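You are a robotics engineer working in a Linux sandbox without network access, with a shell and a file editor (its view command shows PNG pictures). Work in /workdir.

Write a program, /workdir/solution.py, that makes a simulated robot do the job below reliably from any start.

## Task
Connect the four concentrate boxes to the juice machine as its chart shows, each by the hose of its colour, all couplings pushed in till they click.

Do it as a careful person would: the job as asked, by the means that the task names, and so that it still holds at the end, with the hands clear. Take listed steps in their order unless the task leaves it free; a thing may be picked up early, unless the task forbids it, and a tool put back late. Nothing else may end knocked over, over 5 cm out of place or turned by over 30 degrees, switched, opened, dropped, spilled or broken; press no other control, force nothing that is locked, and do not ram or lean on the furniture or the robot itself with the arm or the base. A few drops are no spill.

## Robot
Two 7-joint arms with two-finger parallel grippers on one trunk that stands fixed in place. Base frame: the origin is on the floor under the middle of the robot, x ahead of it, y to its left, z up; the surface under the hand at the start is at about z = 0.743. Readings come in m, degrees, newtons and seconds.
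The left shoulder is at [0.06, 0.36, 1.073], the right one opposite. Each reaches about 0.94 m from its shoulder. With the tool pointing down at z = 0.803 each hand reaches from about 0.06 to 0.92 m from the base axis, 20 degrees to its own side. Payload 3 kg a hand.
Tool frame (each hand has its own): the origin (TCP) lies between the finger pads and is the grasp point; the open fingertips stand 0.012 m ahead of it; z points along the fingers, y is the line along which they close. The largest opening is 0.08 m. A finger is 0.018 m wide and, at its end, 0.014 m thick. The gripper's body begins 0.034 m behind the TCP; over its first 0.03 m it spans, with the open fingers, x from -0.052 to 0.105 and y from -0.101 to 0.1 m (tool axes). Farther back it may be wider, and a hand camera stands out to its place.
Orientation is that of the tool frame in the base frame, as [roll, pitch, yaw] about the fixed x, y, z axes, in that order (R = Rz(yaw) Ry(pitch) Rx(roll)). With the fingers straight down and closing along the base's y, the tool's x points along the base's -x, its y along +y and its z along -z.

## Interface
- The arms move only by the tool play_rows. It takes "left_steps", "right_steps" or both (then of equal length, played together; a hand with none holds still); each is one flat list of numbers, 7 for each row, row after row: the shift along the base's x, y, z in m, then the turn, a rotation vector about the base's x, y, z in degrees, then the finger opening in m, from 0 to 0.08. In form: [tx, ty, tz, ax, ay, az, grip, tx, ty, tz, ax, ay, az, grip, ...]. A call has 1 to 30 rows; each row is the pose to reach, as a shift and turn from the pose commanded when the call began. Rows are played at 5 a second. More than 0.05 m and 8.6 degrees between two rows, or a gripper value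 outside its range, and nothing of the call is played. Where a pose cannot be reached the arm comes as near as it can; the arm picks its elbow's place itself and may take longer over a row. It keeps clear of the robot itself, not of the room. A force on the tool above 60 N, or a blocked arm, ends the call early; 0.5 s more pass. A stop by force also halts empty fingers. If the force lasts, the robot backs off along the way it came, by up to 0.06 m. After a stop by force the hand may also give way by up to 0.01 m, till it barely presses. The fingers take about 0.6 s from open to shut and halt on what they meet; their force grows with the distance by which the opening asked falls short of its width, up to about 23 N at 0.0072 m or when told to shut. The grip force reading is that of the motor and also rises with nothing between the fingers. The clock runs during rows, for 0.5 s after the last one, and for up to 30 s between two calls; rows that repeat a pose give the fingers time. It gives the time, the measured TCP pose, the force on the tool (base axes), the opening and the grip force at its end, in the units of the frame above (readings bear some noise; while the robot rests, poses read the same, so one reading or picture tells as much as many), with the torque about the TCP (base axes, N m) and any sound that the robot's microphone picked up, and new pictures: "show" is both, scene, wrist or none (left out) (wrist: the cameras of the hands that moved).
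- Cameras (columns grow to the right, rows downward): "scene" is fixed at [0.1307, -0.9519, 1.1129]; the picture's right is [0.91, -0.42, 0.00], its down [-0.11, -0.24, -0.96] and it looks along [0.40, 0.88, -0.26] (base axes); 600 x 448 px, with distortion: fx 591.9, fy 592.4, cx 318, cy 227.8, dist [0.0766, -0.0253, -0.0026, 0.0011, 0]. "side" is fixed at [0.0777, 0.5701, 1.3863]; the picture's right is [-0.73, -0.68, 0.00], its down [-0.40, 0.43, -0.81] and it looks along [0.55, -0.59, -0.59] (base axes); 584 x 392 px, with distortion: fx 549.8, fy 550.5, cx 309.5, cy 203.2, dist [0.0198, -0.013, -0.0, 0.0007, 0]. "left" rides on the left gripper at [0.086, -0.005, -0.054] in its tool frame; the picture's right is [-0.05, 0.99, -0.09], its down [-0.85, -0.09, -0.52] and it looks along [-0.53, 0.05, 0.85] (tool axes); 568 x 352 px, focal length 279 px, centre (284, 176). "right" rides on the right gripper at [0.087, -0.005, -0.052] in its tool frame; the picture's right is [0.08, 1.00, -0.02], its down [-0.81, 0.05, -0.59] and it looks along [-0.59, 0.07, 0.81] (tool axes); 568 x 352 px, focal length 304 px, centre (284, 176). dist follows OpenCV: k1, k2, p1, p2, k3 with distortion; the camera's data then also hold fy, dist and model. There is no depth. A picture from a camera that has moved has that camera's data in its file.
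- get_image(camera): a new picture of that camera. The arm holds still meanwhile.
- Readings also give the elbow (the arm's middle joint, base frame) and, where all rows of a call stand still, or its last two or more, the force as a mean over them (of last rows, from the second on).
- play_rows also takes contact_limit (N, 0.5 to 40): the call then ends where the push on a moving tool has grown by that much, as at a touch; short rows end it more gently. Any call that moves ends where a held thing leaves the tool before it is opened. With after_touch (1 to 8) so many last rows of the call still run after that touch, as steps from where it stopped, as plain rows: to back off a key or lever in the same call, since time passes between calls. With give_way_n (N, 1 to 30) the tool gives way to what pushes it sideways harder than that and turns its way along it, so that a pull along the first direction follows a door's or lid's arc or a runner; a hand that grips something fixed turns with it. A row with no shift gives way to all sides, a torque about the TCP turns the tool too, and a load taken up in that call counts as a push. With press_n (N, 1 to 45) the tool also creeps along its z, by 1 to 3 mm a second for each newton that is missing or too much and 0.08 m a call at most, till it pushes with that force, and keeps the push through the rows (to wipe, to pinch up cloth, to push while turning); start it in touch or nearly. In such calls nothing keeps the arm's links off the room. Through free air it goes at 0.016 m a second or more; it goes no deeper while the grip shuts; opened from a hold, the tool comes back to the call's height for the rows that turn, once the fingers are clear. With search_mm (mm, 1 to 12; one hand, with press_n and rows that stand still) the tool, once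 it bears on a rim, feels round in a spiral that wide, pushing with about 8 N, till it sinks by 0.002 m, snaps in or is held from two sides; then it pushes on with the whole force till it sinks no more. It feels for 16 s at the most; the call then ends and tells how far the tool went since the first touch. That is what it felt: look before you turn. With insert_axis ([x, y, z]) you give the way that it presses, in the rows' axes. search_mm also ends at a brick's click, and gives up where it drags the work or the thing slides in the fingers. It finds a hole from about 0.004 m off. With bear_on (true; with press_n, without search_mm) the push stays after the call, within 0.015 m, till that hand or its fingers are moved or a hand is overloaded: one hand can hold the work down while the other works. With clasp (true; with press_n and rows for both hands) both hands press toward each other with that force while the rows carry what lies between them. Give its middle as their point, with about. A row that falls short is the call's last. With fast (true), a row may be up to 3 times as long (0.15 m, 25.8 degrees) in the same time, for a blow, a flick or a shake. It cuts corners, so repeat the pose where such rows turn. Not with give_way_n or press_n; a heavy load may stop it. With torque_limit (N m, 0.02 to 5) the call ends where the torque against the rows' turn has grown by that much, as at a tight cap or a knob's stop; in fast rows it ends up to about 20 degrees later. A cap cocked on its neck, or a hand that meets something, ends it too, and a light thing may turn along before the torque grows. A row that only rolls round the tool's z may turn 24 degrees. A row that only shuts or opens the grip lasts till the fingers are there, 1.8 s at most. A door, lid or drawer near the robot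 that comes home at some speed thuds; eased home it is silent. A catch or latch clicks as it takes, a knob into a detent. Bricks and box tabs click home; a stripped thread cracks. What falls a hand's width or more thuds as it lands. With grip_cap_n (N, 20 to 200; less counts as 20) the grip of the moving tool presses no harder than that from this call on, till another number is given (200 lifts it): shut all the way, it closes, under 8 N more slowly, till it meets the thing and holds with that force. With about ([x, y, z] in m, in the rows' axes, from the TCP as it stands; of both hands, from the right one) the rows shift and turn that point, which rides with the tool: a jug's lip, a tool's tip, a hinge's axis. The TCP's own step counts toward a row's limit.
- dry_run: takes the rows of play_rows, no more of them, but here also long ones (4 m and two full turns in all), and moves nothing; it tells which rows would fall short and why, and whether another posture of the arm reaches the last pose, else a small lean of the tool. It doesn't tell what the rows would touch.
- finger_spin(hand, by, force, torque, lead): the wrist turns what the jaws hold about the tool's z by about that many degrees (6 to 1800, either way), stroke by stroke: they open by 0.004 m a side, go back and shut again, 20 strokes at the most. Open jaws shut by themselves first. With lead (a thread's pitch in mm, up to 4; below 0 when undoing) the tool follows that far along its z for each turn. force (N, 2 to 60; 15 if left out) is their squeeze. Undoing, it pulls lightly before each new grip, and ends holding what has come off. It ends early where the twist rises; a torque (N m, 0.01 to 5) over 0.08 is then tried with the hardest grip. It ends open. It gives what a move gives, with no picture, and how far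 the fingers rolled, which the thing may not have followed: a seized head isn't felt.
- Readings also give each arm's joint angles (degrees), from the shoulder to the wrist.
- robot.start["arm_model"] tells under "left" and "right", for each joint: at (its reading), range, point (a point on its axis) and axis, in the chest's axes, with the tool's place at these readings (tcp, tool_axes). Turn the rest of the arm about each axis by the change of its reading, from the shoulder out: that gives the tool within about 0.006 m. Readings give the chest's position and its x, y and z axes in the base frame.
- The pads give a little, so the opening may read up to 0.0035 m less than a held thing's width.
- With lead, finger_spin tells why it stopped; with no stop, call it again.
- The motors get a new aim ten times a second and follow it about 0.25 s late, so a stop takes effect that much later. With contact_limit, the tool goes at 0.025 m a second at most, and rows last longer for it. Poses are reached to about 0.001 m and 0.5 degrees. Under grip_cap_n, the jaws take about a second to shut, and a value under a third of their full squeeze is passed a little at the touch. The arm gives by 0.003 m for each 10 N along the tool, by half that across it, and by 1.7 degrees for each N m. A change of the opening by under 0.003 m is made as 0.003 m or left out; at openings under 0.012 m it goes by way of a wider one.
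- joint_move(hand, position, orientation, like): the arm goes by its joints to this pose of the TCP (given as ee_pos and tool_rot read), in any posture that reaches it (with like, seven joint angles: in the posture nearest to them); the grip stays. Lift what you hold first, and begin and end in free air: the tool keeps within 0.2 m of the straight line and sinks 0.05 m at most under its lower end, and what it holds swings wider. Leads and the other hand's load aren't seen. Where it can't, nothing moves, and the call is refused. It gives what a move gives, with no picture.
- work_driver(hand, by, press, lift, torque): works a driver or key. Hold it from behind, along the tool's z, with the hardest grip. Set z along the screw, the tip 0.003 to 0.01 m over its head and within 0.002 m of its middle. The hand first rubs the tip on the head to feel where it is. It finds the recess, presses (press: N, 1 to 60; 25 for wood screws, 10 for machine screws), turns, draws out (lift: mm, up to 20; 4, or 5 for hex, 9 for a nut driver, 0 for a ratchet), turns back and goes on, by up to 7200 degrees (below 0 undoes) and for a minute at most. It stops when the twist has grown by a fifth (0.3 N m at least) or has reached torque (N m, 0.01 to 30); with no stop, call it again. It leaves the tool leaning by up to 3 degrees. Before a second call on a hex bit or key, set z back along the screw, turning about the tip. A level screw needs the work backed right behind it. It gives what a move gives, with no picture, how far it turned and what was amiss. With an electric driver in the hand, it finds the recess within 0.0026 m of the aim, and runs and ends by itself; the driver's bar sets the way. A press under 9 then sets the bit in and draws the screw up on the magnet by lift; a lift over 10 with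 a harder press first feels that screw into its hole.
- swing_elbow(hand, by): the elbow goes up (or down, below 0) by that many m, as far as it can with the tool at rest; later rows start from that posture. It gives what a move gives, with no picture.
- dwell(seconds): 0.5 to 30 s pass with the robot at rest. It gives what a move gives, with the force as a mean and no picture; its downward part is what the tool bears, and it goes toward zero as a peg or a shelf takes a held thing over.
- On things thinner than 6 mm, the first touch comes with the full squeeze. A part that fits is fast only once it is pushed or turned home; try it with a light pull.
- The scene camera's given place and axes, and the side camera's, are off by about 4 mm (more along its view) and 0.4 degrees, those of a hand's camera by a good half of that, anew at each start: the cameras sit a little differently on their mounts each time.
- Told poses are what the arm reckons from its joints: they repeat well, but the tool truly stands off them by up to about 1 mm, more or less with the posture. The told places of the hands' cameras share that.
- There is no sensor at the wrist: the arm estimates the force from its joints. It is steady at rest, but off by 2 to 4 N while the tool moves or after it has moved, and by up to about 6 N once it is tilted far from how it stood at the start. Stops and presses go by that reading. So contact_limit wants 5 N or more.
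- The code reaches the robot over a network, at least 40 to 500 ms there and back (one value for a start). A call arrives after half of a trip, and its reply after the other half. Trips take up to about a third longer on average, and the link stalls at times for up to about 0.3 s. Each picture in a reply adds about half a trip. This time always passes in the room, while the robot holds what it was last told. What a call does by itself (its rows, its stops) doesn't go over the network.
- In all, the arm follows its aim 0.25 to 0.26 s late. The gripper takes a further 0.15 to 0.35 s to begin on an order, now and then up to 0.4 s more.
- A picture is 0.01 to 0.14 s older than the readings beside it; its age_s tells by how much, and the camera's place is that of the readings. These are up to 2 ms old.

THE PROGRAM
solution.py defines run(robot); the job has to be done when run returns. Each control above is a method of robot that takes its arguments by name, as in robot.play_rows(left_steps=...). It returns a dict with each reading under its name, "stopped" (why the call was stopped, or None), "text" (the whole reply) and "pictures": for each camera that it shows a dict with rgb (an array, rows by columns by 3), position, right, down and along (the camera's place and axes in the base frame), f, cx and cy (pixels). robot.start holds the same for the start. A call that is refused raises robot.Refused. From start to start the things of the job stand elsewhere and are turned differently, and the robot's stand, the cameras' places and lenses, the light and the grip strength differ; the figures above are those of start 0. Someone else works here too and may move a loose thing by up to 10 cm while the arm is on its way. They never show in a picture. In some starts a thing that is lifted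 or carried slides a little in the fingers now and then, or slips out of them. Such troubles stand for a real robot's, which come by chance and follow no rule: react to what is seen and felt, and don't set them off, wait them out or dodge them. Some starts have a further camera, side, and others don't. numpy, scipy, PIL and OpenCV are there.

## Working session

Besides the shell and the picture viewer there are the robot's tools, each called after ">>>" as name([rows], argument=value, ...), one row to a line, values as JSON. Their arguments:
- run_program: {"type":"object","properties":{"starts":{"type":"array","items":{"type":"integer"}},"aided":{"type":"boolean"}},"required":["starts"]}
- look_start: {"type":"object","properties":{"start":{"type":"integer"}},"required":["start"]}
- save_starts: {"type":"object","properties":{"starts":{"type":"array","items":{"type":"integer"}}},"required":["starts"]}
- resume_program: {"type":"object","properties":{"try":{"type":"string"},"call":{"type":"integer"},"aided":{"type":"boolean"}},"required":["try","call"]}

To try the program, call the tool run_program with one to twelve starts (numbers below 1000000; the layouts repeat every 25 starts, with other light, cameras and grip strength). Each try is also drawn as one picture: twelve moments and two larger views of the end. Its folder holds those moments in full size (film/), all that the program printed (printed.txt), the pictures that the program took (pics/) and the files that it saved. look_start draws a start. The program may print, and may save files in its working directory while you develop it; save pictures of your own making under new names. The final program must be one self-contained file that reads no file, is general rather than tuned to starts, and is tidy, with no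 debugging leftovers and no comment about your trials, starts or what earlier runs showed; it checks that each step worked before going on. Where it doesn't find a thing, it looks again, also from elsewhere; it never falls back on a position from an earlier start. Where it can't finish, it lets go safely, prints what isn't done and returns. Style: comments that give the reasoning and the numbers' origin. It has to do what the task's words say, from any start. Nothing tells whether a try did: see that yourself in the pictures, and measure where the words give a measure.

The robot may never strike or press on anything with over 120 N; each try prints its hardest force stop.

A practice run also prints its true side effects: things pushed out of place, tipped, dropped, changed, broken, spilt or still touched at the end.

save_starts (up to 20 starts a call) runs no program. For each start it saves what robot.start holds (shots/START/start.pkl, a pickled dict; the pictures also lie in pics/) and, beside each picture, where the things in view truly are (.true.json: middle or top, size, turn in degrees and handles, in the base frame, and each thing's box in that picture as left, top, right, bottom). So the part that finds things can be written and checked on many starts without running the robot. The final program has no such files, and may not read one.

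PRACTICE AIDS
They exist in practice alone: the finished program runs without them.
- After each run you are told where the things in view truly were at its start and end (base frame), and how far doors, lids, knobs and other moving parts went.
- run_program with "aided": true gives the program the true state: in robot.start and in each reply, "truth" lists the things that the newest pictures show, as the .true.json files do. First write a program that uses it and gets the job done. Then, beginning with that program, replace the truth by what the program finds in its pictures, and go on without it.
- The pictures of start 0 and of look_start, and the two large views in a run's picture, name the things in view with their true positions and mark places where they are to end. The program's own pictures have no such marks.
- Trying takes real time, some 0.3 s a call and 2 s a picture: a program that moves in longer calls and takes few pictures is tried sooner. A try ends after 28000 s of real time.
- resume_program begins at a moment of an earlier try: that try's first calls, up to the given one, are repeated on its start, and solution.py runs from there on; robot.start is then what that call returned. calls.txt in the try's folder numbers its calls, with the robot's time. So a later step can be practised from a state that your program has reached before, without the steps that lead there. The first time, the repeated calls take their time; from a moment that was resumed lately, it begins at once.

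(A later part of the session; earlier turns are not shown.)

```bash
cd /workdir && wc -l src/*.py && cat src/a_head.py src/e_bench.py
```

```text
  113 src/a_head.py
  272 src/b_see.py
  183 src/c_move.py
  206 src/d_push.py
   36 src/dev_tail.py
  305 src/e_bench.py
  204 src/f_grip.py
  294 src/g_job.py
 1613 total
"""Connect four concentrate boxes to the juice machine, each by the hose of its colour."""
import contextlib
import itertools
from dataclasses import dataclass

import cv2
import numpy as np
from scipy import ndimage
from scipy.spatial.transform import Rotation

UP = np.array([0.0, 0.0, 1.0])
HANDS = {"left": 1, "right": -1}  # the sign of y on each hand's side
COLOURS = ("orange", "yellow", "green", "purple")  # by rising hue

# Sizes of the parts in m, by triangulation from the hand cameras and by touch.
BOX_DEPTH, BOX_WIDTH, BOX_HEIGHT = 0.16, 0.105, 0.188
HOLE_HEIGHT = 0.05  # of ports and box sockets alike
HEX_LENGTH, HEX_WIDTH, NIPPLE_LENGTH = 0.030, 0.018, 0.016
HOSE_LENGTH, HOSE_WIDTH = 0.52, 0.007

# Once the machine is found, everything is reckoned in its frame: the origin lies on the table
# under the middle of the port block's face, x leads into the machine and y to the left.
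PORT_Y = (0.087, 0.029, -0.029, -0.087)  # ports 1 to 4
ROW_Z = (0.325, 0.271, 0.217, 0.163)  # chart rows 1 to 4
CHART_X = 0.046
RAIL_X, RAIL_END_Y = 0.159, 0.46  # the fixed rail behind the boxes
FOOT_X, FOOT_END_Y = 0.138, 0.178  # the machine's bolted feet stand out in front of it
EDGE_X, EDGE_Y = -0.336, 0.6  # the table's front and side edges
# Outlines on the table are rectangles: x, y, heading, half length, half width.
CABINET = np.array([0.246, 0, 0, 0.2, 0.154])
PORT_BLOCK = np.array([0.023, 0, 0, 0.023, 0.124])


# ---------------------------------------------------------------------------------- geometry

def direction(heading):
    """The level unit vector at a heading in degrees, or at each of many."""
    angle = np.radians(heading)
    return np.stack([np.cos(angle), np.sin(angle), np.zeros_like(angle)], -1)


def heading_of(vector):
    return np.degrees(np.arctan2(vector[..., 1], vector[..., 0]))


def wrap(angle, period=360):
    return (angle + period / 2) % period - period / 2


def steps(low, high, step):
    """From low to high, both included."""
    return np.arange(low, high + step / 2, step)


def ramp(value, low, high):
    return np.clip((value - low) / (high - low), 0, 1)


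@dataclass
class Frame:
    """An upright frame: a place and a heading in degrees."""
    origin: np.ndarray
    heading: float = 0.0

    @property
    def axes(self):
        return np.array([direction(self.heading), direction(self.heading + 90), UP])

    def world(self, points):
        return self.origin + np.asarray(points) @ self.axes

    def local(self, points):
        return (np.asarray(points) - self.origin) @ self.axes.T


def grid(x, y, z):
    """All points with these coordinates; two ranges and one number make a plane."""
    return np.squeeze(np.stack(np.meshgrid(x, y, z, indexing="ij"), -1))


def overhang(places, margin=0.0):
    """How far places lie beyond the table's edges, or a margin inside them."""
    beyond = np.maximum(EDGE_X - places[..., 0], np.abs(places[..., 1]) - EDGE_Y)
    return np.maximum(0, beyond + margin)


def rectangle(place, heading, back, front, half_width):
    """The outline that reaches from back to front of a place along a heading; also for arrays."""
    middle = place[..., :2] + direction(heading)[..., :2] * (front + back) / 2
    parts = (middle[..., 0], middle[..., 1], heading, (front - back) / 2, half_width)
    return np.stack(np.broadcast_arrays(*parts), -1)


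def box_outline(place, heading):
    return rectangle(place, heading, -BOX_DEPTH / 2, BOX_DEPTH / 2, BOX_WIDTH / 2)


def gap(outlines, obstacles):
    """The gap from each outline to the nearest obstacle, along the best separating axis; below 0
    where they overlap."""
    def beyond_sides(one, other):
        x, y, heading, length, width = np.moveaxis(one, -1, 0)
        dx, dy = other[..., 0] - x, other[..., 1] - y
        own, turn = np.radians(heading), np.radians(other[..., 2] - heading)
        cos, sin = np.abs(np.cos(turn)), np.abs(np.sin(turn))
        return np.maximum(
            np.abs(dx * np.cos(own) + dy * np.sin(own)) - length - other[..., 3] * cos - other[..., 4] * sin,
            np.abs(dy * np.cos(own) - dx * np.sin(own)) - width - other[..., 3] * sin - other[..., 4] * cos)

    return np.min([np.maximum(beyond_sides(outlines, obstacle), beyond_sides(obstacle, outlines))
                   for obstacle in obstacles], 0)


# ---------------------------------------------------------------------- looking at the table

# When a look fails, the next one is taken from this much elsewhere.
VIEW_SHIFTS = np.array([[0, 0, 0], [-0.04, 0.08, 0.06], [0.03, -0.08, 0.04]])
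# The same, to the left and upward, for tries at a hole; the search finds it from 4 mm off.
AIMS = ((0, 0.0005), (0, -0.003), (0.004, 0), (-0.004, 0), (0, -0.007), (0, 0.004))


class Unfinished(Exception):
    """The job can't be taken any further."""


@dataclass(frozen=True)
class End:
    """One end of a hose, named for where it belongs: at the "machine" or at its "box"."""
    colour: str
    goal: str

    @property
    def other(self):
        return End(self.colour, "box" if self.goal == "machine" else "machine")


ENDS = [End(colour, goal) for colour in COLOURS for goal in ("machine", "box")]


class Bench:
    """What is known of the things on the table, and the looks that tell it."""

    def __init__(self, arms):
        self.arms = arms
        self.casts, self.offsets = dict.fromkeys(HANDS, 1.0), dict.fromkeys(HANDS, 0.0)
        self.ports, self.boxes = {}, {}  # by colour
        self.loose = {}  # the frames of the couplings that lie about, by end
        self.hidden = {}  # the same for one that is only reckoned from its hose
        self.half_in = set()  # the ends that stand in their holes without having clicked
        self.clicked = set()  # the ends that were heard to go home
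        self.plugged = set()  # those of them that are still seen there
        self.views = []  # of the hoses as they now lie
        self.port_error = 0.0  # how far to the left of where they were seen the ports were felt
        self.aims = {end: itertools.cycle(AIMS) for end in ENDS}
        self.tried = {end: [] for end in ENDS}  # the grips that led to no hole
        self.toil = dict.fromkeys(ENDS, 0)  # one for each move of an end, three for each that failed

    def hole(self, end):
        """The frame of the port or socket for an end; x leads into it."""
        if end.goal == "machine":
            return Frame(np.array([0, PORT_Y[self.ports[end.colour]] + self.port_error, HOLE_HEIGHT]))
        box = self.boxes[end.colour]
        return Frame(box.world([-BOX_DEPTH / 2, 0, HOLE_HEIGHT]), box.heading)

    def place_box(self, colour, socket):
        self.boxes[colour] = Frame(socket.world([BOX_DEPTH / 2, 0, 0]) * [1, 1, 0], socket.heading)
        NOTE['boxes'] = {c: (b.origin, b.heading) for c, b in self.boxes.items()}  #dev

    def side(self, end):
        """1 for the end that belongs on its hose's left, -1 for the other."""
        return np.sign(self.hole(end).origin[1] - self.hole(end.other).origin[1])

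    def daring(self):
        """The arm's true limits lie about 12 mm or degrees beyond those that are reckoned with. An end
        that keeps giving trouble may use this much of that."""
        return 0.012 * ramp(max(self.toil[end] * (end not in self.plugged) for end in ENDS), 0, 3)

    def tall_things(self):
        return [CABINET, PORT_BLOCK] + [box_outline(box.origin, box.heading) for box in self.boxes.values()]

    def obstacles(self):
        """The outlines of all that a hand on the table has to keep off."""
        stubs = [rectangle(hole.origin, hole.heading, -0.042, 0, 0.011) for hole in map(self.hole, self.plugged)]
        return self.tall_things() + stubs

    def has_room(self, end, depth):
        """Whether a hand can bring an end so deep into its hole."""
        pose = plug_pose(self.hole(end), depth)
        return hand_room(pose.at, pose.heading, pose.tilt, self.tall_things()) > 0

    def view(self, hand):
        return View(self.arms.picture(hand), self.arms.frame, self.casts[hand], self.offsets[hand])

    def overview(self, tilt, shift):
        """A view of each half of the table from above its front edge."""
        self.arms.opening = dict.fromkeys(HANDS, 0.08)
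        poses = {hand: camera_pose(shift + [-0.36, 0.27 * side, 0.5], 0, tilt) for hand, side in HANDS.items()}
        self.arms.play({hand: [pose] for hand, pose in poses.items()})
        for hand, pose in poses.items():
            self.arms.untwist(hand, pose)
        return [self.view(hand) for hand in HANDS]

    def locate_machine(self):
        """Find the machine, take up its frame and read its chart."""
        for shift in VIEW_SHIFTS:
            self.arms.frame = base = Frame(np.zeros(3))
            self.arms.play({hand: [Pose(shift + [0.45, 0.24 * side, 1.15], -22 * side, 38)]
                            for hand, side in HANDS.items()})
            pictures = {hand: self.arms.picture(hand) for hand in HANDS}
            self.offsets = {hand: camera_offset(View(pictures[hand], base), self.arms.pose(hand)) for hand in HANDS}
            machine = find_machine([View(pictures[hand], base, offset=self.offsets[hand]) for hand in HANDS])
            log('machine', machine); NOTE['machine'] = machine and (machine.origin, machine.heading)  #dev
            if machine is None:
                continue
            self.arms.frame, self.casts = machine, dict.fromkeys(HANDS, 1.0)
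            self.casts = dict(zip(HANDS, map(colour_cast, self.overview(-7, shift))))
            self.ports = read_chart([View(pictures[hand], machine, self.casts[hand], self.offsets[hand]) for hand in HANDS])
            log('ports', self.ports); NOTE['casts'] = self.casts; NOTE['offsets'] = self.offsets  #dev
            if self.ports:
                return
        raise Unfinished("the machine's chart can't be read")

    def locate_boxes(self):
        for shift in VIEW_SHIFTS:
            boxes = find_boxes(self.overview(17, shift))
            if boxes:
                self.boxes = boxes
                NOTE['boxes'] = {c: (b.origin, b.heading) for c, b in boxes.items()}  #dev
                return
        raise Unfinished("the four boxes can't be made out")

    def add_view(self, view):
        """Keep a view of the hoses, without the colours of the chart and the boxes."""
        view.blank(grid([0.042, 0.4], [-0.16, 0.16], [0.05, 0.44]))
        for box in self.boxes.values():
            view.blank(box.world(grid([-0.084, 0.084], [-0.056, 0.056], [0.015, 0.195])))
        self.views.append(view)

    def check_plugged(self, views):
        """A click is trusted while anything of the coupling shows, since hoses may hide most of it.
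        After a pop, the one that shows least has come off."""
        fills = {end: filling(views, end.colour, self.hole(end)) for end in ENDS}
        emptiest = sorted(self.clicked, key=fills.get)[:self.arms.heard["pop"]]
        self.arms.heard["pop"] = 0
        self.clicked -= {end for end in emptiest if fills[end] < 0.22}
        self.plugged = {end for end in self.clicked if fills[end] > 0.05}
        self.half_in = {end for end in ENDS if fills[end] > 0.3} - self.clicked
        log('  filled', ' '.join('%.2f' % fills[e] + '*' * (e in self.clicked) for e in ENDS))  #dev
        if self.plugged != self.clicked: log('NOTE unseen', self.clicked - self.plugged)  #dev
        if self.half_in: log('NOTE half', self.half_in)  #dev

    def locate_couplings(self, shift):
        views = self.overview(-7, shift)
        self.check_plugged(views)
        self.views, self.loose, self.hidden = [], {}, {}
        for view in views:
            self.add_view(view)
        for colour in {end.colour for end in ENDS if end not in self.plugged}:
            self.locate_ends(colour)
        self.half_in -= self.loose.keys()
        self.mark_couplings()

    def locate_ends(self, colour):
        """Find the loose ends of one hose; the one further left is to go to the hole further left."""
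        ends = sorted((end for end in ENDS if end.colour == colour and end not in self.plugged), key=self.side)
        fits = [(score, coupling) for view, side in zip(self.views, HANDS.values())
                for score, coupling in fit_couplings(view, colour, np.array([-0.13, 0.28 * side, HEX_WIDTH / 2]),
                                                     steps(0, 345, 15), 0.24, 0.32, 0.002, least=0.25)
                if not self.is_plugged(view, coupling)]
        found = [coupling for score, coupling in distinct(fits, 0.04)[:len(ends)] if score > SURE_COUPLING]
        log('couplings', colour, ['%.2f %.3f %.3f %d' % (s, *c.origin[:2], wrap(c.heading)) for s, c in distinct(fits, 0.04)[:3]])  #dev
        record = self.loose
        if fits and not found and len(ends) == 2:  # poor fits are pieces of the hose, which lead to an end
            traces = [trace_hose(self.views, colour, piece) for _, piece in distinct(fits, 0.04)[:8]]
            *_, before, last = max(traces, key=len)
            found, record = [Frame(last + 3 * (last - before), heading_of(last - before))], self.hidden
        for coupling in found:
            rest = [other.origin for other in found if other is not coupling]
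            far = rest[0] if rest else trace_hose(self.views, colour, coupling)[-1]
            record[ends[-1] if coupling.origin[1] > far[1] else ends[0]] = coupling

    def mark_couplings(self):
        """Glare turns parts of an orange coupling yellow; they mustn't pass for another hose."""
        for view, (end, coupling) in itertools.product(self.views, self.loose.items()):
            view.blank(coupling.world(grid([-0.016, 0.016], [-0.011, 0.011], [0, 0.004])), keep=end.colour)

    def is_plugged(self, view, coupling):
        """Whether what seems to lie on the table is a plugged coupling higher up on the same ray."""
        ray = view.position - coupling.origin
        raised = coupling.origin + ray * (HOLE_HEIGHT - coupling.origin[2]) / ray[2]
        return any(np.linalg.norm(self.hole(end).world([-HEX_LENGTH / 2, 0, 0]) - raised) < 0.022
                   for end in self.plugged | self.half_in)

    def hose(self, end):
        """Points 1 cm apart from an end along its hose. An end that is hidden or hangs over the edge
        is reckoned from the other one, as if the unseen rest of the hose ran straight on."""
        known = self.loose | self.hidden
        if end in known:
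            return trace_hose(self.views, end.colour, known[end])
        hole = self.hole(end.other)
        other = known.get(end.other, Frame(hole.world([-HEX_LENGTH / 2, 0, 0]), hole.heading))
        seen = trace_hose(self.views, end.colour, other)
        rest = np.arange(1, 100 * HOSE_LENGTH + 5 - len(seen))
        return np.vstack([seen, seen[-1] + np.outer(rest, seen[-1] - seen[-2]) * [1, 1, 0]])[::-1]

    def look_at_socket(self, hand, end):
        """Correct a box's place by its socket, seen from straight ahead. False if it isn't there."""
        hole = self.hole(end)
        self.arms.opening[hand] = 0.08
        self.approach(hand, Pose(hole.world([-0.17, 0, 0]), hole.heading))
        NOTE['hole'] = (hole.origin, hole.heading, end.colour)  #dev
        socket = find_socket(self.view(hand), hole)
        NOTE.pop('hole')  #dev
        if socket:
            self.place_box(end.colour, socket)
        return socket is not None

    def look_closer(self, hand, end, pose):
        """Look down on where an end is to be gripped. False if its coupling is no longer there."""
        self.arms.opening[hand] = 0.08
        self.approach(hand, pose)
        self.add_view(self.view(hand))
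        view, coupling = self.views[-1], self.loose.get(end)
        if coupling is None or view.distance(coupling.world(grid([-0.03, 0.03], [-0.01, 0.01], 0))).max() > 1:
            return True
        fits = list(fit_couplings(view, end.colour, coupling.origin, coupling.heading + steps(-24, 24, 3),
                                  0.02, 0.02, 0.001, least=0.35))  # a hose may cover half of it
        log('closer', end, ['%.2f %.3f %.3f %d' % (s, *c.origin[:2], wrap(c.heading)) for s, c in fits])  #dev
        self.loose[end] = best_of(fit for fit in fits if fit[0] > SURE_COUPLING) or coupling
        self.mark_couplings()
        return bool(fits)

    def approach(self, hand, pose):
        """Bring a hand over a pose, from the front so as to miss the machine; the other one makes room."""
        other, = HANDS.keys() - {hand}
        aside = Pose(self.arms.frame.local([0.4, 0.55 * HANDS[other], 1.2]), 0)
        return self.arms.play({hand: way_out(pose)[:0:-1], other: [aside]})

    def descend(self, hand, pose):
        return self.approach(hand, pose) and self.arms.feel(hand, way_out(pose)[0], pose)

    def withdraw(self, hand):
        """Take an empty hand up by feel: a plugged hose that has caught on it could tip its box. If
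        one has, the hand goes down again and slips out from under it."""
        arms, start = self.arms, self.arms.pose(hand)
        for way in (0, 90, -90, 180):
            if arms.feel(hand, *way_out(arms.pose(hand))):
                return
            if not arms.last["stopped"]:
                break
            log('NOTE hooked')  #dev
            low = start.shifted(0.01 * UP)
            arms.feel(hand, low, low.shifted(0.05 * direction(start.heading + way)))
        # The wrist can't right itself here; in free air the next overview will see to that.
        high = arms.pose(hand).at_height(0.4)
        arms.feel(hand, high, high.shifted(min(0, -0.25 - high.at[0]) * direction(0)))


def way_out(pose):
    """Upright, then straight up, then forward to pass the machine, and higher than a hose reaches.
    Over the boxes the hand keeps its lean, without which it may not reach that far."""
    over = pose.upright(TRAVEL_HEIGHT)
    front = over.shifted([min(0, -0.12 - over.at[0]), 0, 0.06])
    if pose.at[2] > OVER_BOXES:
        return [pose, pose.at_height(TRAVEL_HEIGHT), front]
    return [pose.upright(pose.at[2] + 0.07), over, front]


# --------------------------------------------------------------------------- backing the boxes

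def is_ready(bench, colour):
    """Whether a box may stay as it is: backed within the cameras' error, in reach of its hose, and
    square enough to leave the hand room at all holes near it."""
    box, (low, high) = bench.boxes[colour], slot_limits(bench.ports[colour])
    roomy = all(bench.has_room(end, NIPPLE_LENGTH) for end in set(ENDS) - bench.plugged
                if abs(bench.hole(end).origin[1] - box.origin[1]) < 0.19)
    return (is_backed(box.origin, box.heading, *((12, 0.01) if roomy else (4.5, 0.007)))
            and all(low - 0.008 < y < high + 0.008 for _, y, _ in box.world(grid([-0.08, 0.08], 0, 0))))


def do_push(bench, push):
    arms, hand, rest, stalls = bench.arms, push.hand, push.path, 0
    arms.opening[hand] = push.opening
    if bench.descend(hand, rest[0]):
        # A box sticks and slips. At 8 mm a second its jerks stay small, and 40 N is more than it
        # needs. After a stop the push goes on from there, for as long as it gets further.
        while len(rest) > 1 and stalls < 2:
            if arms.move(hand, *rest[1:7], step=0.002, contact_limit=max(40 - np.linalg.norm(arms.force(hand)), 10)):
                rest, stalls = rest[6:], 0
                continue
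            here = arms.pose(hand).at
            made = np.argmin([np.linalg.norm(pose.at - here) for pose in rest])
            rest = [pose.shifted((here - rest[made].at) * [0.5, 0.5, 0]) for pose in rest[made:]]
            stalls = 0 if made else stalls + 1
        first, touch, here = push.path[0], push.path[RUN_UP], arms.pose(hand)
        arms.move(hand, here.shifted(1.3 * turned(first.at - touch.at, here.heading - first.heading)), step=0.005)
    bench.withdraw(hand)


def back_boxes(bench, tried):
    """Find the boxes and push those that need it against the rail, with a new look after a push on each side."""
    while True:
        bench.locate_boxes()
        plans = []
        for side in HANDS.values():
            movable = [colour for colour, box in bench.boxes.items()
                       if box.origin[1] * side > 0 and End(colour, "box") not in bench.plugged
                       and not is_ready(bench, colour) and sum(push.colour == colour for push in tried) < 9]
            if movable:
                plans.append(plan_pushes(bench.arms, bench.boxes, movable, bench.ports, tried))
                log('plan', ' ; '.join('%s z%d%s n%d > %.3f %.3f %.0f' % (p.colour, 100 * p.path[0].at[2], '*' * (p.opening > .02), len(p.path), *p.result.origin[:2], p.result.heading) for p in plans[-1]))  #dev
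        if not any(plans):
            return
        for plan in filter(None, plans):
            do_push(bench, plan[0])
            tried.append(plan[0])
```

```bash
cd /workdir && cat src/g_job.py
```

```text
# ------------------------------------------------------------------------------------- the job

FIRMEST_PUSH = 42  # N, the most that a push fit takes


def feel_table(bench):
    """Take the table's height by a light touch: grips need it to a millimetre, the cameras give three."""
    arms = bench.arms
    spots = grid(steps(-0.24, -0.12, 0.02), steps(-0.45, 0.45, 0.03), fingertip_drop(0)).reshape(-1, 3)
    headings = np.zeros(len(spots))
    cost = (tightness(bench, "left", spots, headings, 0) + np.abs(spots[:, 1] - 0.2)
            + clutter(bench, None, spots, headings, 0.03, 0.03))
    for spot in spots[np.argsort(cost)[:9:3]]:
        arms.opening["left"] = 0
        pose = Pose(spot, 0)
        touched = (bench.descend("left", pose.shifted(0.012 * UP))
                   and not arms.move("left", pose.shifted(-0.012 * UP), step=0.0015, contact_limit=6))
        error = arms.pose("left").at[2] - spot[2]
        bench.withdraw("left")
        log('table', touched, error, arms.frame.origin[2] + error)  #dev
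        if touched and abs(error) < 0.006:  # any more, and it was a hose
            arms.frame = Frame(arms.frame.origin + error * UP, arms.frame.heading)
            NOTE['machine'] = (arms.frame.origin, arms.frame.heading)  #dev
            return


def touch_down(arms, hand, pose):
    """The last of the way down, with a lighter touch; gives the distance that is left."""
    for _ in range(2):  # the wrist's meeting a limit also feels like a touch
        if arms.move(hand, pose, step=0.003, contact_limit=7):
            break
    return np.linalg.norm(arms.pose(hand).at - pose.at)


def holds_hexagon(arms, hand):
    return abs(arms.gap(hand) - HEX_WIDTH + 0.001) < 0.002  # the pads give by about 1 mm


def holds_any(arms, hand):
    return 0.002 < arms.gap(hand) < 0.034  # up to a hexagon held corner to corner


def take(bench, grip):
    """Grip as planned. False if the fingers didn't get there or hold the wrong thing."""
    arms, hand = bench.arms, grip.hand
    arms.opening[hand] = grip.opening
    if not bench.descend(hand, grip.pose.shifted(0.025 * UP)):
        return False
    if touch_down(arms, hand, grip.pose) > (0.009 if grip.lift else 0.004):
        return False
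    arms.grip(hand, 0)
    return not grip.opening or (holds_any if grip.set_down else holds_hexagon)(arms, hand)


def set_down(arms, hand, poses, lift):
    """Put what is held down at the first of some poses that it gets to, or else where it is."""
    for pose in poses:
        height = pose.at[2] + lift
        if holds_any(arms, hand) and arms.feel(hand, arms.pose(hand).upright(height), pose.upright(height)):
            break
    else:
        pose = arms.pose(hand).at_height(pose.at[2] + HOSE_WIDTH)
    if holds_any(arms, hand) and arms.feel(hand, pose.shifted(0.025 * UP)):
        touch_down(arms, hand, pose.shifted(0.002 * UP))


def carry(arms, hand, hole, aim):
    """Bring a held coupling before a hole, over the plugged ones; the hand turns only where its
    corners, 0.14 m out, miss the machine and the boxes. False if it is held up or lost on the way."""
    held = arms.pose(hand)
    lifted, before = held.upright(0.1), plug_pose(hole, -0.03).upright(0.1)
    back = max(0, lifted.at[0] + 0.15) * ramp(abs(wrap(lifted.heading)), 15, 45)
    clear = lifted.shifted([-back, np.clip(before.at[1] - lifted.at[1], -back, back), 0])
    if not arms.feel(hand, held.shifted(0.025 * UP), lifted, clear, before, plug_pose(hole, -0.016, 0, 0.015)):
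        return False
    arms.settle_wrist(hand)
    return holds_hexagon(arms, hand) and arms.feel(hand, plug_pose(hole, -0.015, *aim))


def loaded(arms, hand, inward, force=0):
    """The pose to ask for so that a hand pushes inward with a force, and hardly at all aside."""
    felt = arms.force(hand)
    along = felt @ inward
    return arms.pose(hand).shifted(GIVE * (force + along) * inward + SIDE_GIVE * (felt - along * inward))


def offset(hole, at):
    """How deep in a hole, how far to its left and how far over it a TCP's place puts a held nipple."""
    return hole.local(at) - hole.local(plug_pose(hole, 0).at)


def press(arms, hand, hole, line, force, sway):
    """Press a held coupling on for a moment, swaying it about its nipple by some degrees so that it
    doesn't bind. The force is set by the arm's give, so the hand can't run on when the coupling
    yields; it ends at 12 N, which the last 3 mm of the coupling's way take off."""
    inward, path = direction(hole.heading), []
    for phase in np.linspace(0, 2 * np.pi, 14 if sway else 8)[1:]:
        push = 12 + (force - 12) * min(1, 1.5 * np.sin(phase / 2))
        x, y, z = offset(hole, loaded(arms, hand, inward, push).at)
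        # Giving way any further would tilt the coupling or let its box swing about a rear corner.
        pose = plug_pose(hole, x, np.clip(y, line - 0.002, line + 0.002), np.clip(z, -0.003, 0.001))
        pose.heading += swing(y) + sway * np.sin(2 * phase)
        pose.tilt += push / 40 + sway * np.sin(phase)  # the wrist gives by a degree or two
        path.append(pose)
    nipple = (0.033 * inward - PLUG_GRIP[2] * UP) @ arms.frame.axes
    arms.move(hand, *path, about=list(nipple))


def swing(aside):
    """By how many degrees a box turns about its back when its coupling goes so far to the left."""
    return -np.degrees(aside / (BOX_DEPTH + HEX_LENGTH))


def push_in(arms, hand, hole, slack, aim):
    """Feel for a hole with the held coupling and push it in; a box may first slide back by its
    slack. True once it has clicked."""
    clicks, inward = arms.heard["snap"], direction(hole.heading)

    def is_pending():
        return arms.heard["snap"] == clicks and holds_any(arms, hand)

    def depth():
        return offset(hole, arms.pose(hand).at)[0]

    def press_on(*forces, sway=2.5):
        for force in forces:
            before = depth()
            if is_pending() and before < slack + 2 * NIPPLE_LENGTH:
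                press(arms, hand, hole, entry[1], force, sway)
                log('  depth', offset(hole, arms.pose(hand).at), arms.heard["snap"] > clicks, 'slack %.4f' % slack)  #dev
            if force == FIRMEST_PUSH and depth() < before + 0.0004:
                return

    def go_to(goal, **options):
        arms.move(hand, arms.pose(hand).shifted((goal - depth()) * inward), step=0.003, **options)

    def regrip(goal):
        if is_pending():
            arms.picture(hand); log('NOTE regrip')  #dev
            arms.move(hand, loaded(arms, hand, inward))
            arms.grip(hand, 0.026)
            go_to(goal, contact_limit=7)
            arms.grip(hand, 0)

    arms.move(hand, plug_pose(hole, slack + 0.02, *aim), step=0.003, contact_limit=7)
    touch, entry, sank = depth(), offset(hole, arms.pose(hand).at), False
    for force, sway in ((25, 0), (29, 2.5)):  # the first search may only slide a box home against the rail
        if is_pending() and depth() < slack + 0.011:
            arms.move(hand, hold=11, press_n=18, search_mm=6, insert_axis=list(inward @ arms.frame.axes))
            log('  depth', offset(hole, arms.pose(hand).at), arms.heard["snap"] > clicks, 'slack %.4f' % slack)  #dev
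            entry, sank = offset(hole, arms.pose(hand).at), sank or "sank" in str(arms.last["stopped"])
        press_on(force, sway=sway)
    # The face may be 7 mm from where it was seen, so any less depth proves nothing.
    if sank or depth() > min(touch + 0.005, 0.009):
        press_on(33, 36, 39, *[FIRMEST_PUSH] * 5)
        # The coupling may have slid back between the fingers: push it from behind its hexagon.
        regrip(entry[0] - 0.023)
        press_on(32, 37, *[FIRMEST_PUSH] * 3)
        regrip(entry[0] - 0.004)
    if arms.heard["snap"] == clicks:
        arms.picture(hand)  #dev
        arms.move(hand, loaded(arms, hand, inward))
        go_to(-0.015)
    return arms.heard["snap"] > clicks


def stays_in(arms, hand, heading, rock):
    """Try a plugged coupling with a light pull. Rocking it from side to side meanwhile walks its box
    about 2 mm off the rail, so that it isn't left jammed against it."""
    pops, pulled = arms.heard["pop"], loaded(arms, hand, direction(heading), -5)
    arms.move(hand, pulled)
    for aside in (0.012, -0.009, 0) if rock else ():
        at = pulled.at + turned(np.array([-0.0015, aside]), heading)
        arms.move(hand, Pose(at, pulled.heading + 0.7 * swing(aside), pulled.tilt), step=0.003, contact_limit=25)
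    return arms.heard["pop"] == pops


def plug(bench, end, grip):
    """Plug a held end in and let go, or else put it down: a search in vain leaves it askew in the fingers."""
    arms, hand, hole, box = bench.arms, grip.hand, bench.hole(end), bench.boxes[end.colour]
    slack = max(hind_corner(box.origin, box.heading)[1], 0) if end.goal == "box" else 0.0
    aim, half_in = next(bench.aims[end]), end in bench.half_in
    bench.clicked.discard(end)
    if not ((half_in or carry(arms, hand, hole, aim)) and push_in(arms, hand, hole, slack, aim)):
        log('plug', end, 'NONE')  #dev
        # In the middle of the table: taken all the way back, it could shove its hose over the edge.
        at = np.array([-0.18, arms.pose(hand).at[1], HEX_WIDTH / 2 + PLUG_GRIP[2]])
        set_down(arms, hand, [Pose(at, 60 * bench.side(end), PLUG_TILT), grip.pose.at_height(at[2])], 0.085)
        return False
    log('plug', end, 'CLICK')  #dev
    x, y, _ = offset(hole, arms.pose(hand).at)
    if end.goal == "box":
        bench.place_box(end.colour, Frame(hole.world([min(x - NIPPLE_LENGTH, slack), y, 0]), hole.heading))
    else:
        bench.port_error += 0.7 * y  # the nipple's play makes a single reading a little unsure
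    if stays_in(arms, hand, hole.heading, rock=end.goal == "box" and not half_in):
        bench.clicked.add(end)
    else: log('NOTE popped')  #dev
    arms.grip(hand, OPENING)
    # Where the fingers have slid forward, the gripper touches the face: it backs off before it rises.
    arms.feel(hand, arms.pose(hand).shifted(0.03 * UP - 0.04 * direction(hole.heading)))
    return end in bench.clicked


def best_grip(bench, end):
    return plug_grip(bench, end) or freeing_grip(bench, end)


def next_move(bench):
    """The end to work on next and the grip for it. A hose that is begun gets finished. Otherwise the
    hindmost comes first, to which plugged hoses would bar the way; once a hand has room behind all,
    one that could fall off the table does. The box's end leads and draws the hose after it, where
    the other end would shove it."""
    def rank(end):
        begun = end.other in bench.plugged
        places = np.array([bench.hose(either)[0] for either in {end, end.other} - bench.plugged])
        setbacks = bench.toil[end] // 9 + (not begun) * (end.goal == "machine")
        setbacks += End(end.colour, "box") not in bench.plugged and not is_ready(bench, end.colour)
        behind = places[:, 0].max()
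        return (setbacks, end not in bench.half_in, not begun,
                -max(behind, -0.11), -overhang(places, 0.035).max(), -behind, bench.toil[end])

    def is_open(end):
        return (end not in bench.plugged and bench.toil[end] < 36 and bench.has_room(end, 0.004)
                and {end, end.other} & {*bench.loose, *bench.hidden, *bench.half_in, *bench.plugged})

    for end in sorted(filter(is_open, ENDS), key=rank):
        grip = best_grip(bench, end)
        if grip:
            return end, grip
    return None, None


def work_on(bench, end, grip, boxes_fresh):
    """Take one end a step further, planned anew after a closer look. False if that went wrong."""
    if not bench.look_closer(grip.hand, end, grip.pose):
        bench.tried[end].append(grip)
        return False
    grip = best_grip(bench, end) or grip
    if end.goal == "box" and end in bench.loose and not grip.set_down:
        if not (bench.look_at_socket(grip.hand, end) or boxes_fresh):
            return False
    log('GRIP', grip)  #dev
    worked = take(bench, grip)
    if not worked:
        log('take failed')  #dev
        bench.tried[end] += [grip] * 3
    elif grip.set_down:
        bench.tried[end].append(grip)
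        if grip.lift:
            set_down(bench.arms, grip.hand, [grip.set_down, grip.pose], grip.lift)
        else:
            bench.arms.feel(grip.hand, grip.set_down)
    else:
        worked = plug(bench, end, grip)
    bench.arms.grip(grip.hand, grip.opening)
    bench.withdraw(grip.hand)
    return worked


def connect_all(bench):
    pushes, shifts = [], itertools.cycle(VIEW_SHIFTS)
    shift, worked = next(shifts), False
    for turn in range(48):
        if not worked:  # whatever went wrong, a box may have been moved
            back_boxes(bench, pushes)
        bench.locate_couplings(shift)
        if len(bench.plugged) == len(ENDS):
            return
        if turn == 0:
            feel_table(bench)
        end, grip = next_move(bench)
        log('NEXT', end, grip)  #dev
        if end is None:
            shift, worked = next(shifts), False
            NOTE['idle'] = NOTE.get('idle', 0) + 1  #dev
            if NOTE['idle'] > 3: return  #dev
        else:
            worked = work_on(bench, end, grip, boxes_fresh=not worked)
            bench.toil[end] += 1 if worked else 3


def run(robot):
    bench = Bench(Arms(robot))
    try:
        bench.locate_machine()
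        connect_all(bench)
    except Unfinished as reason:
        print(f"Stopped: {reason}.")
    for end in ENDS:
        if end not in bench.plugged:
            print(f"Not done: the {end.colour} hose isn't connected to the {end.goal}.")
```

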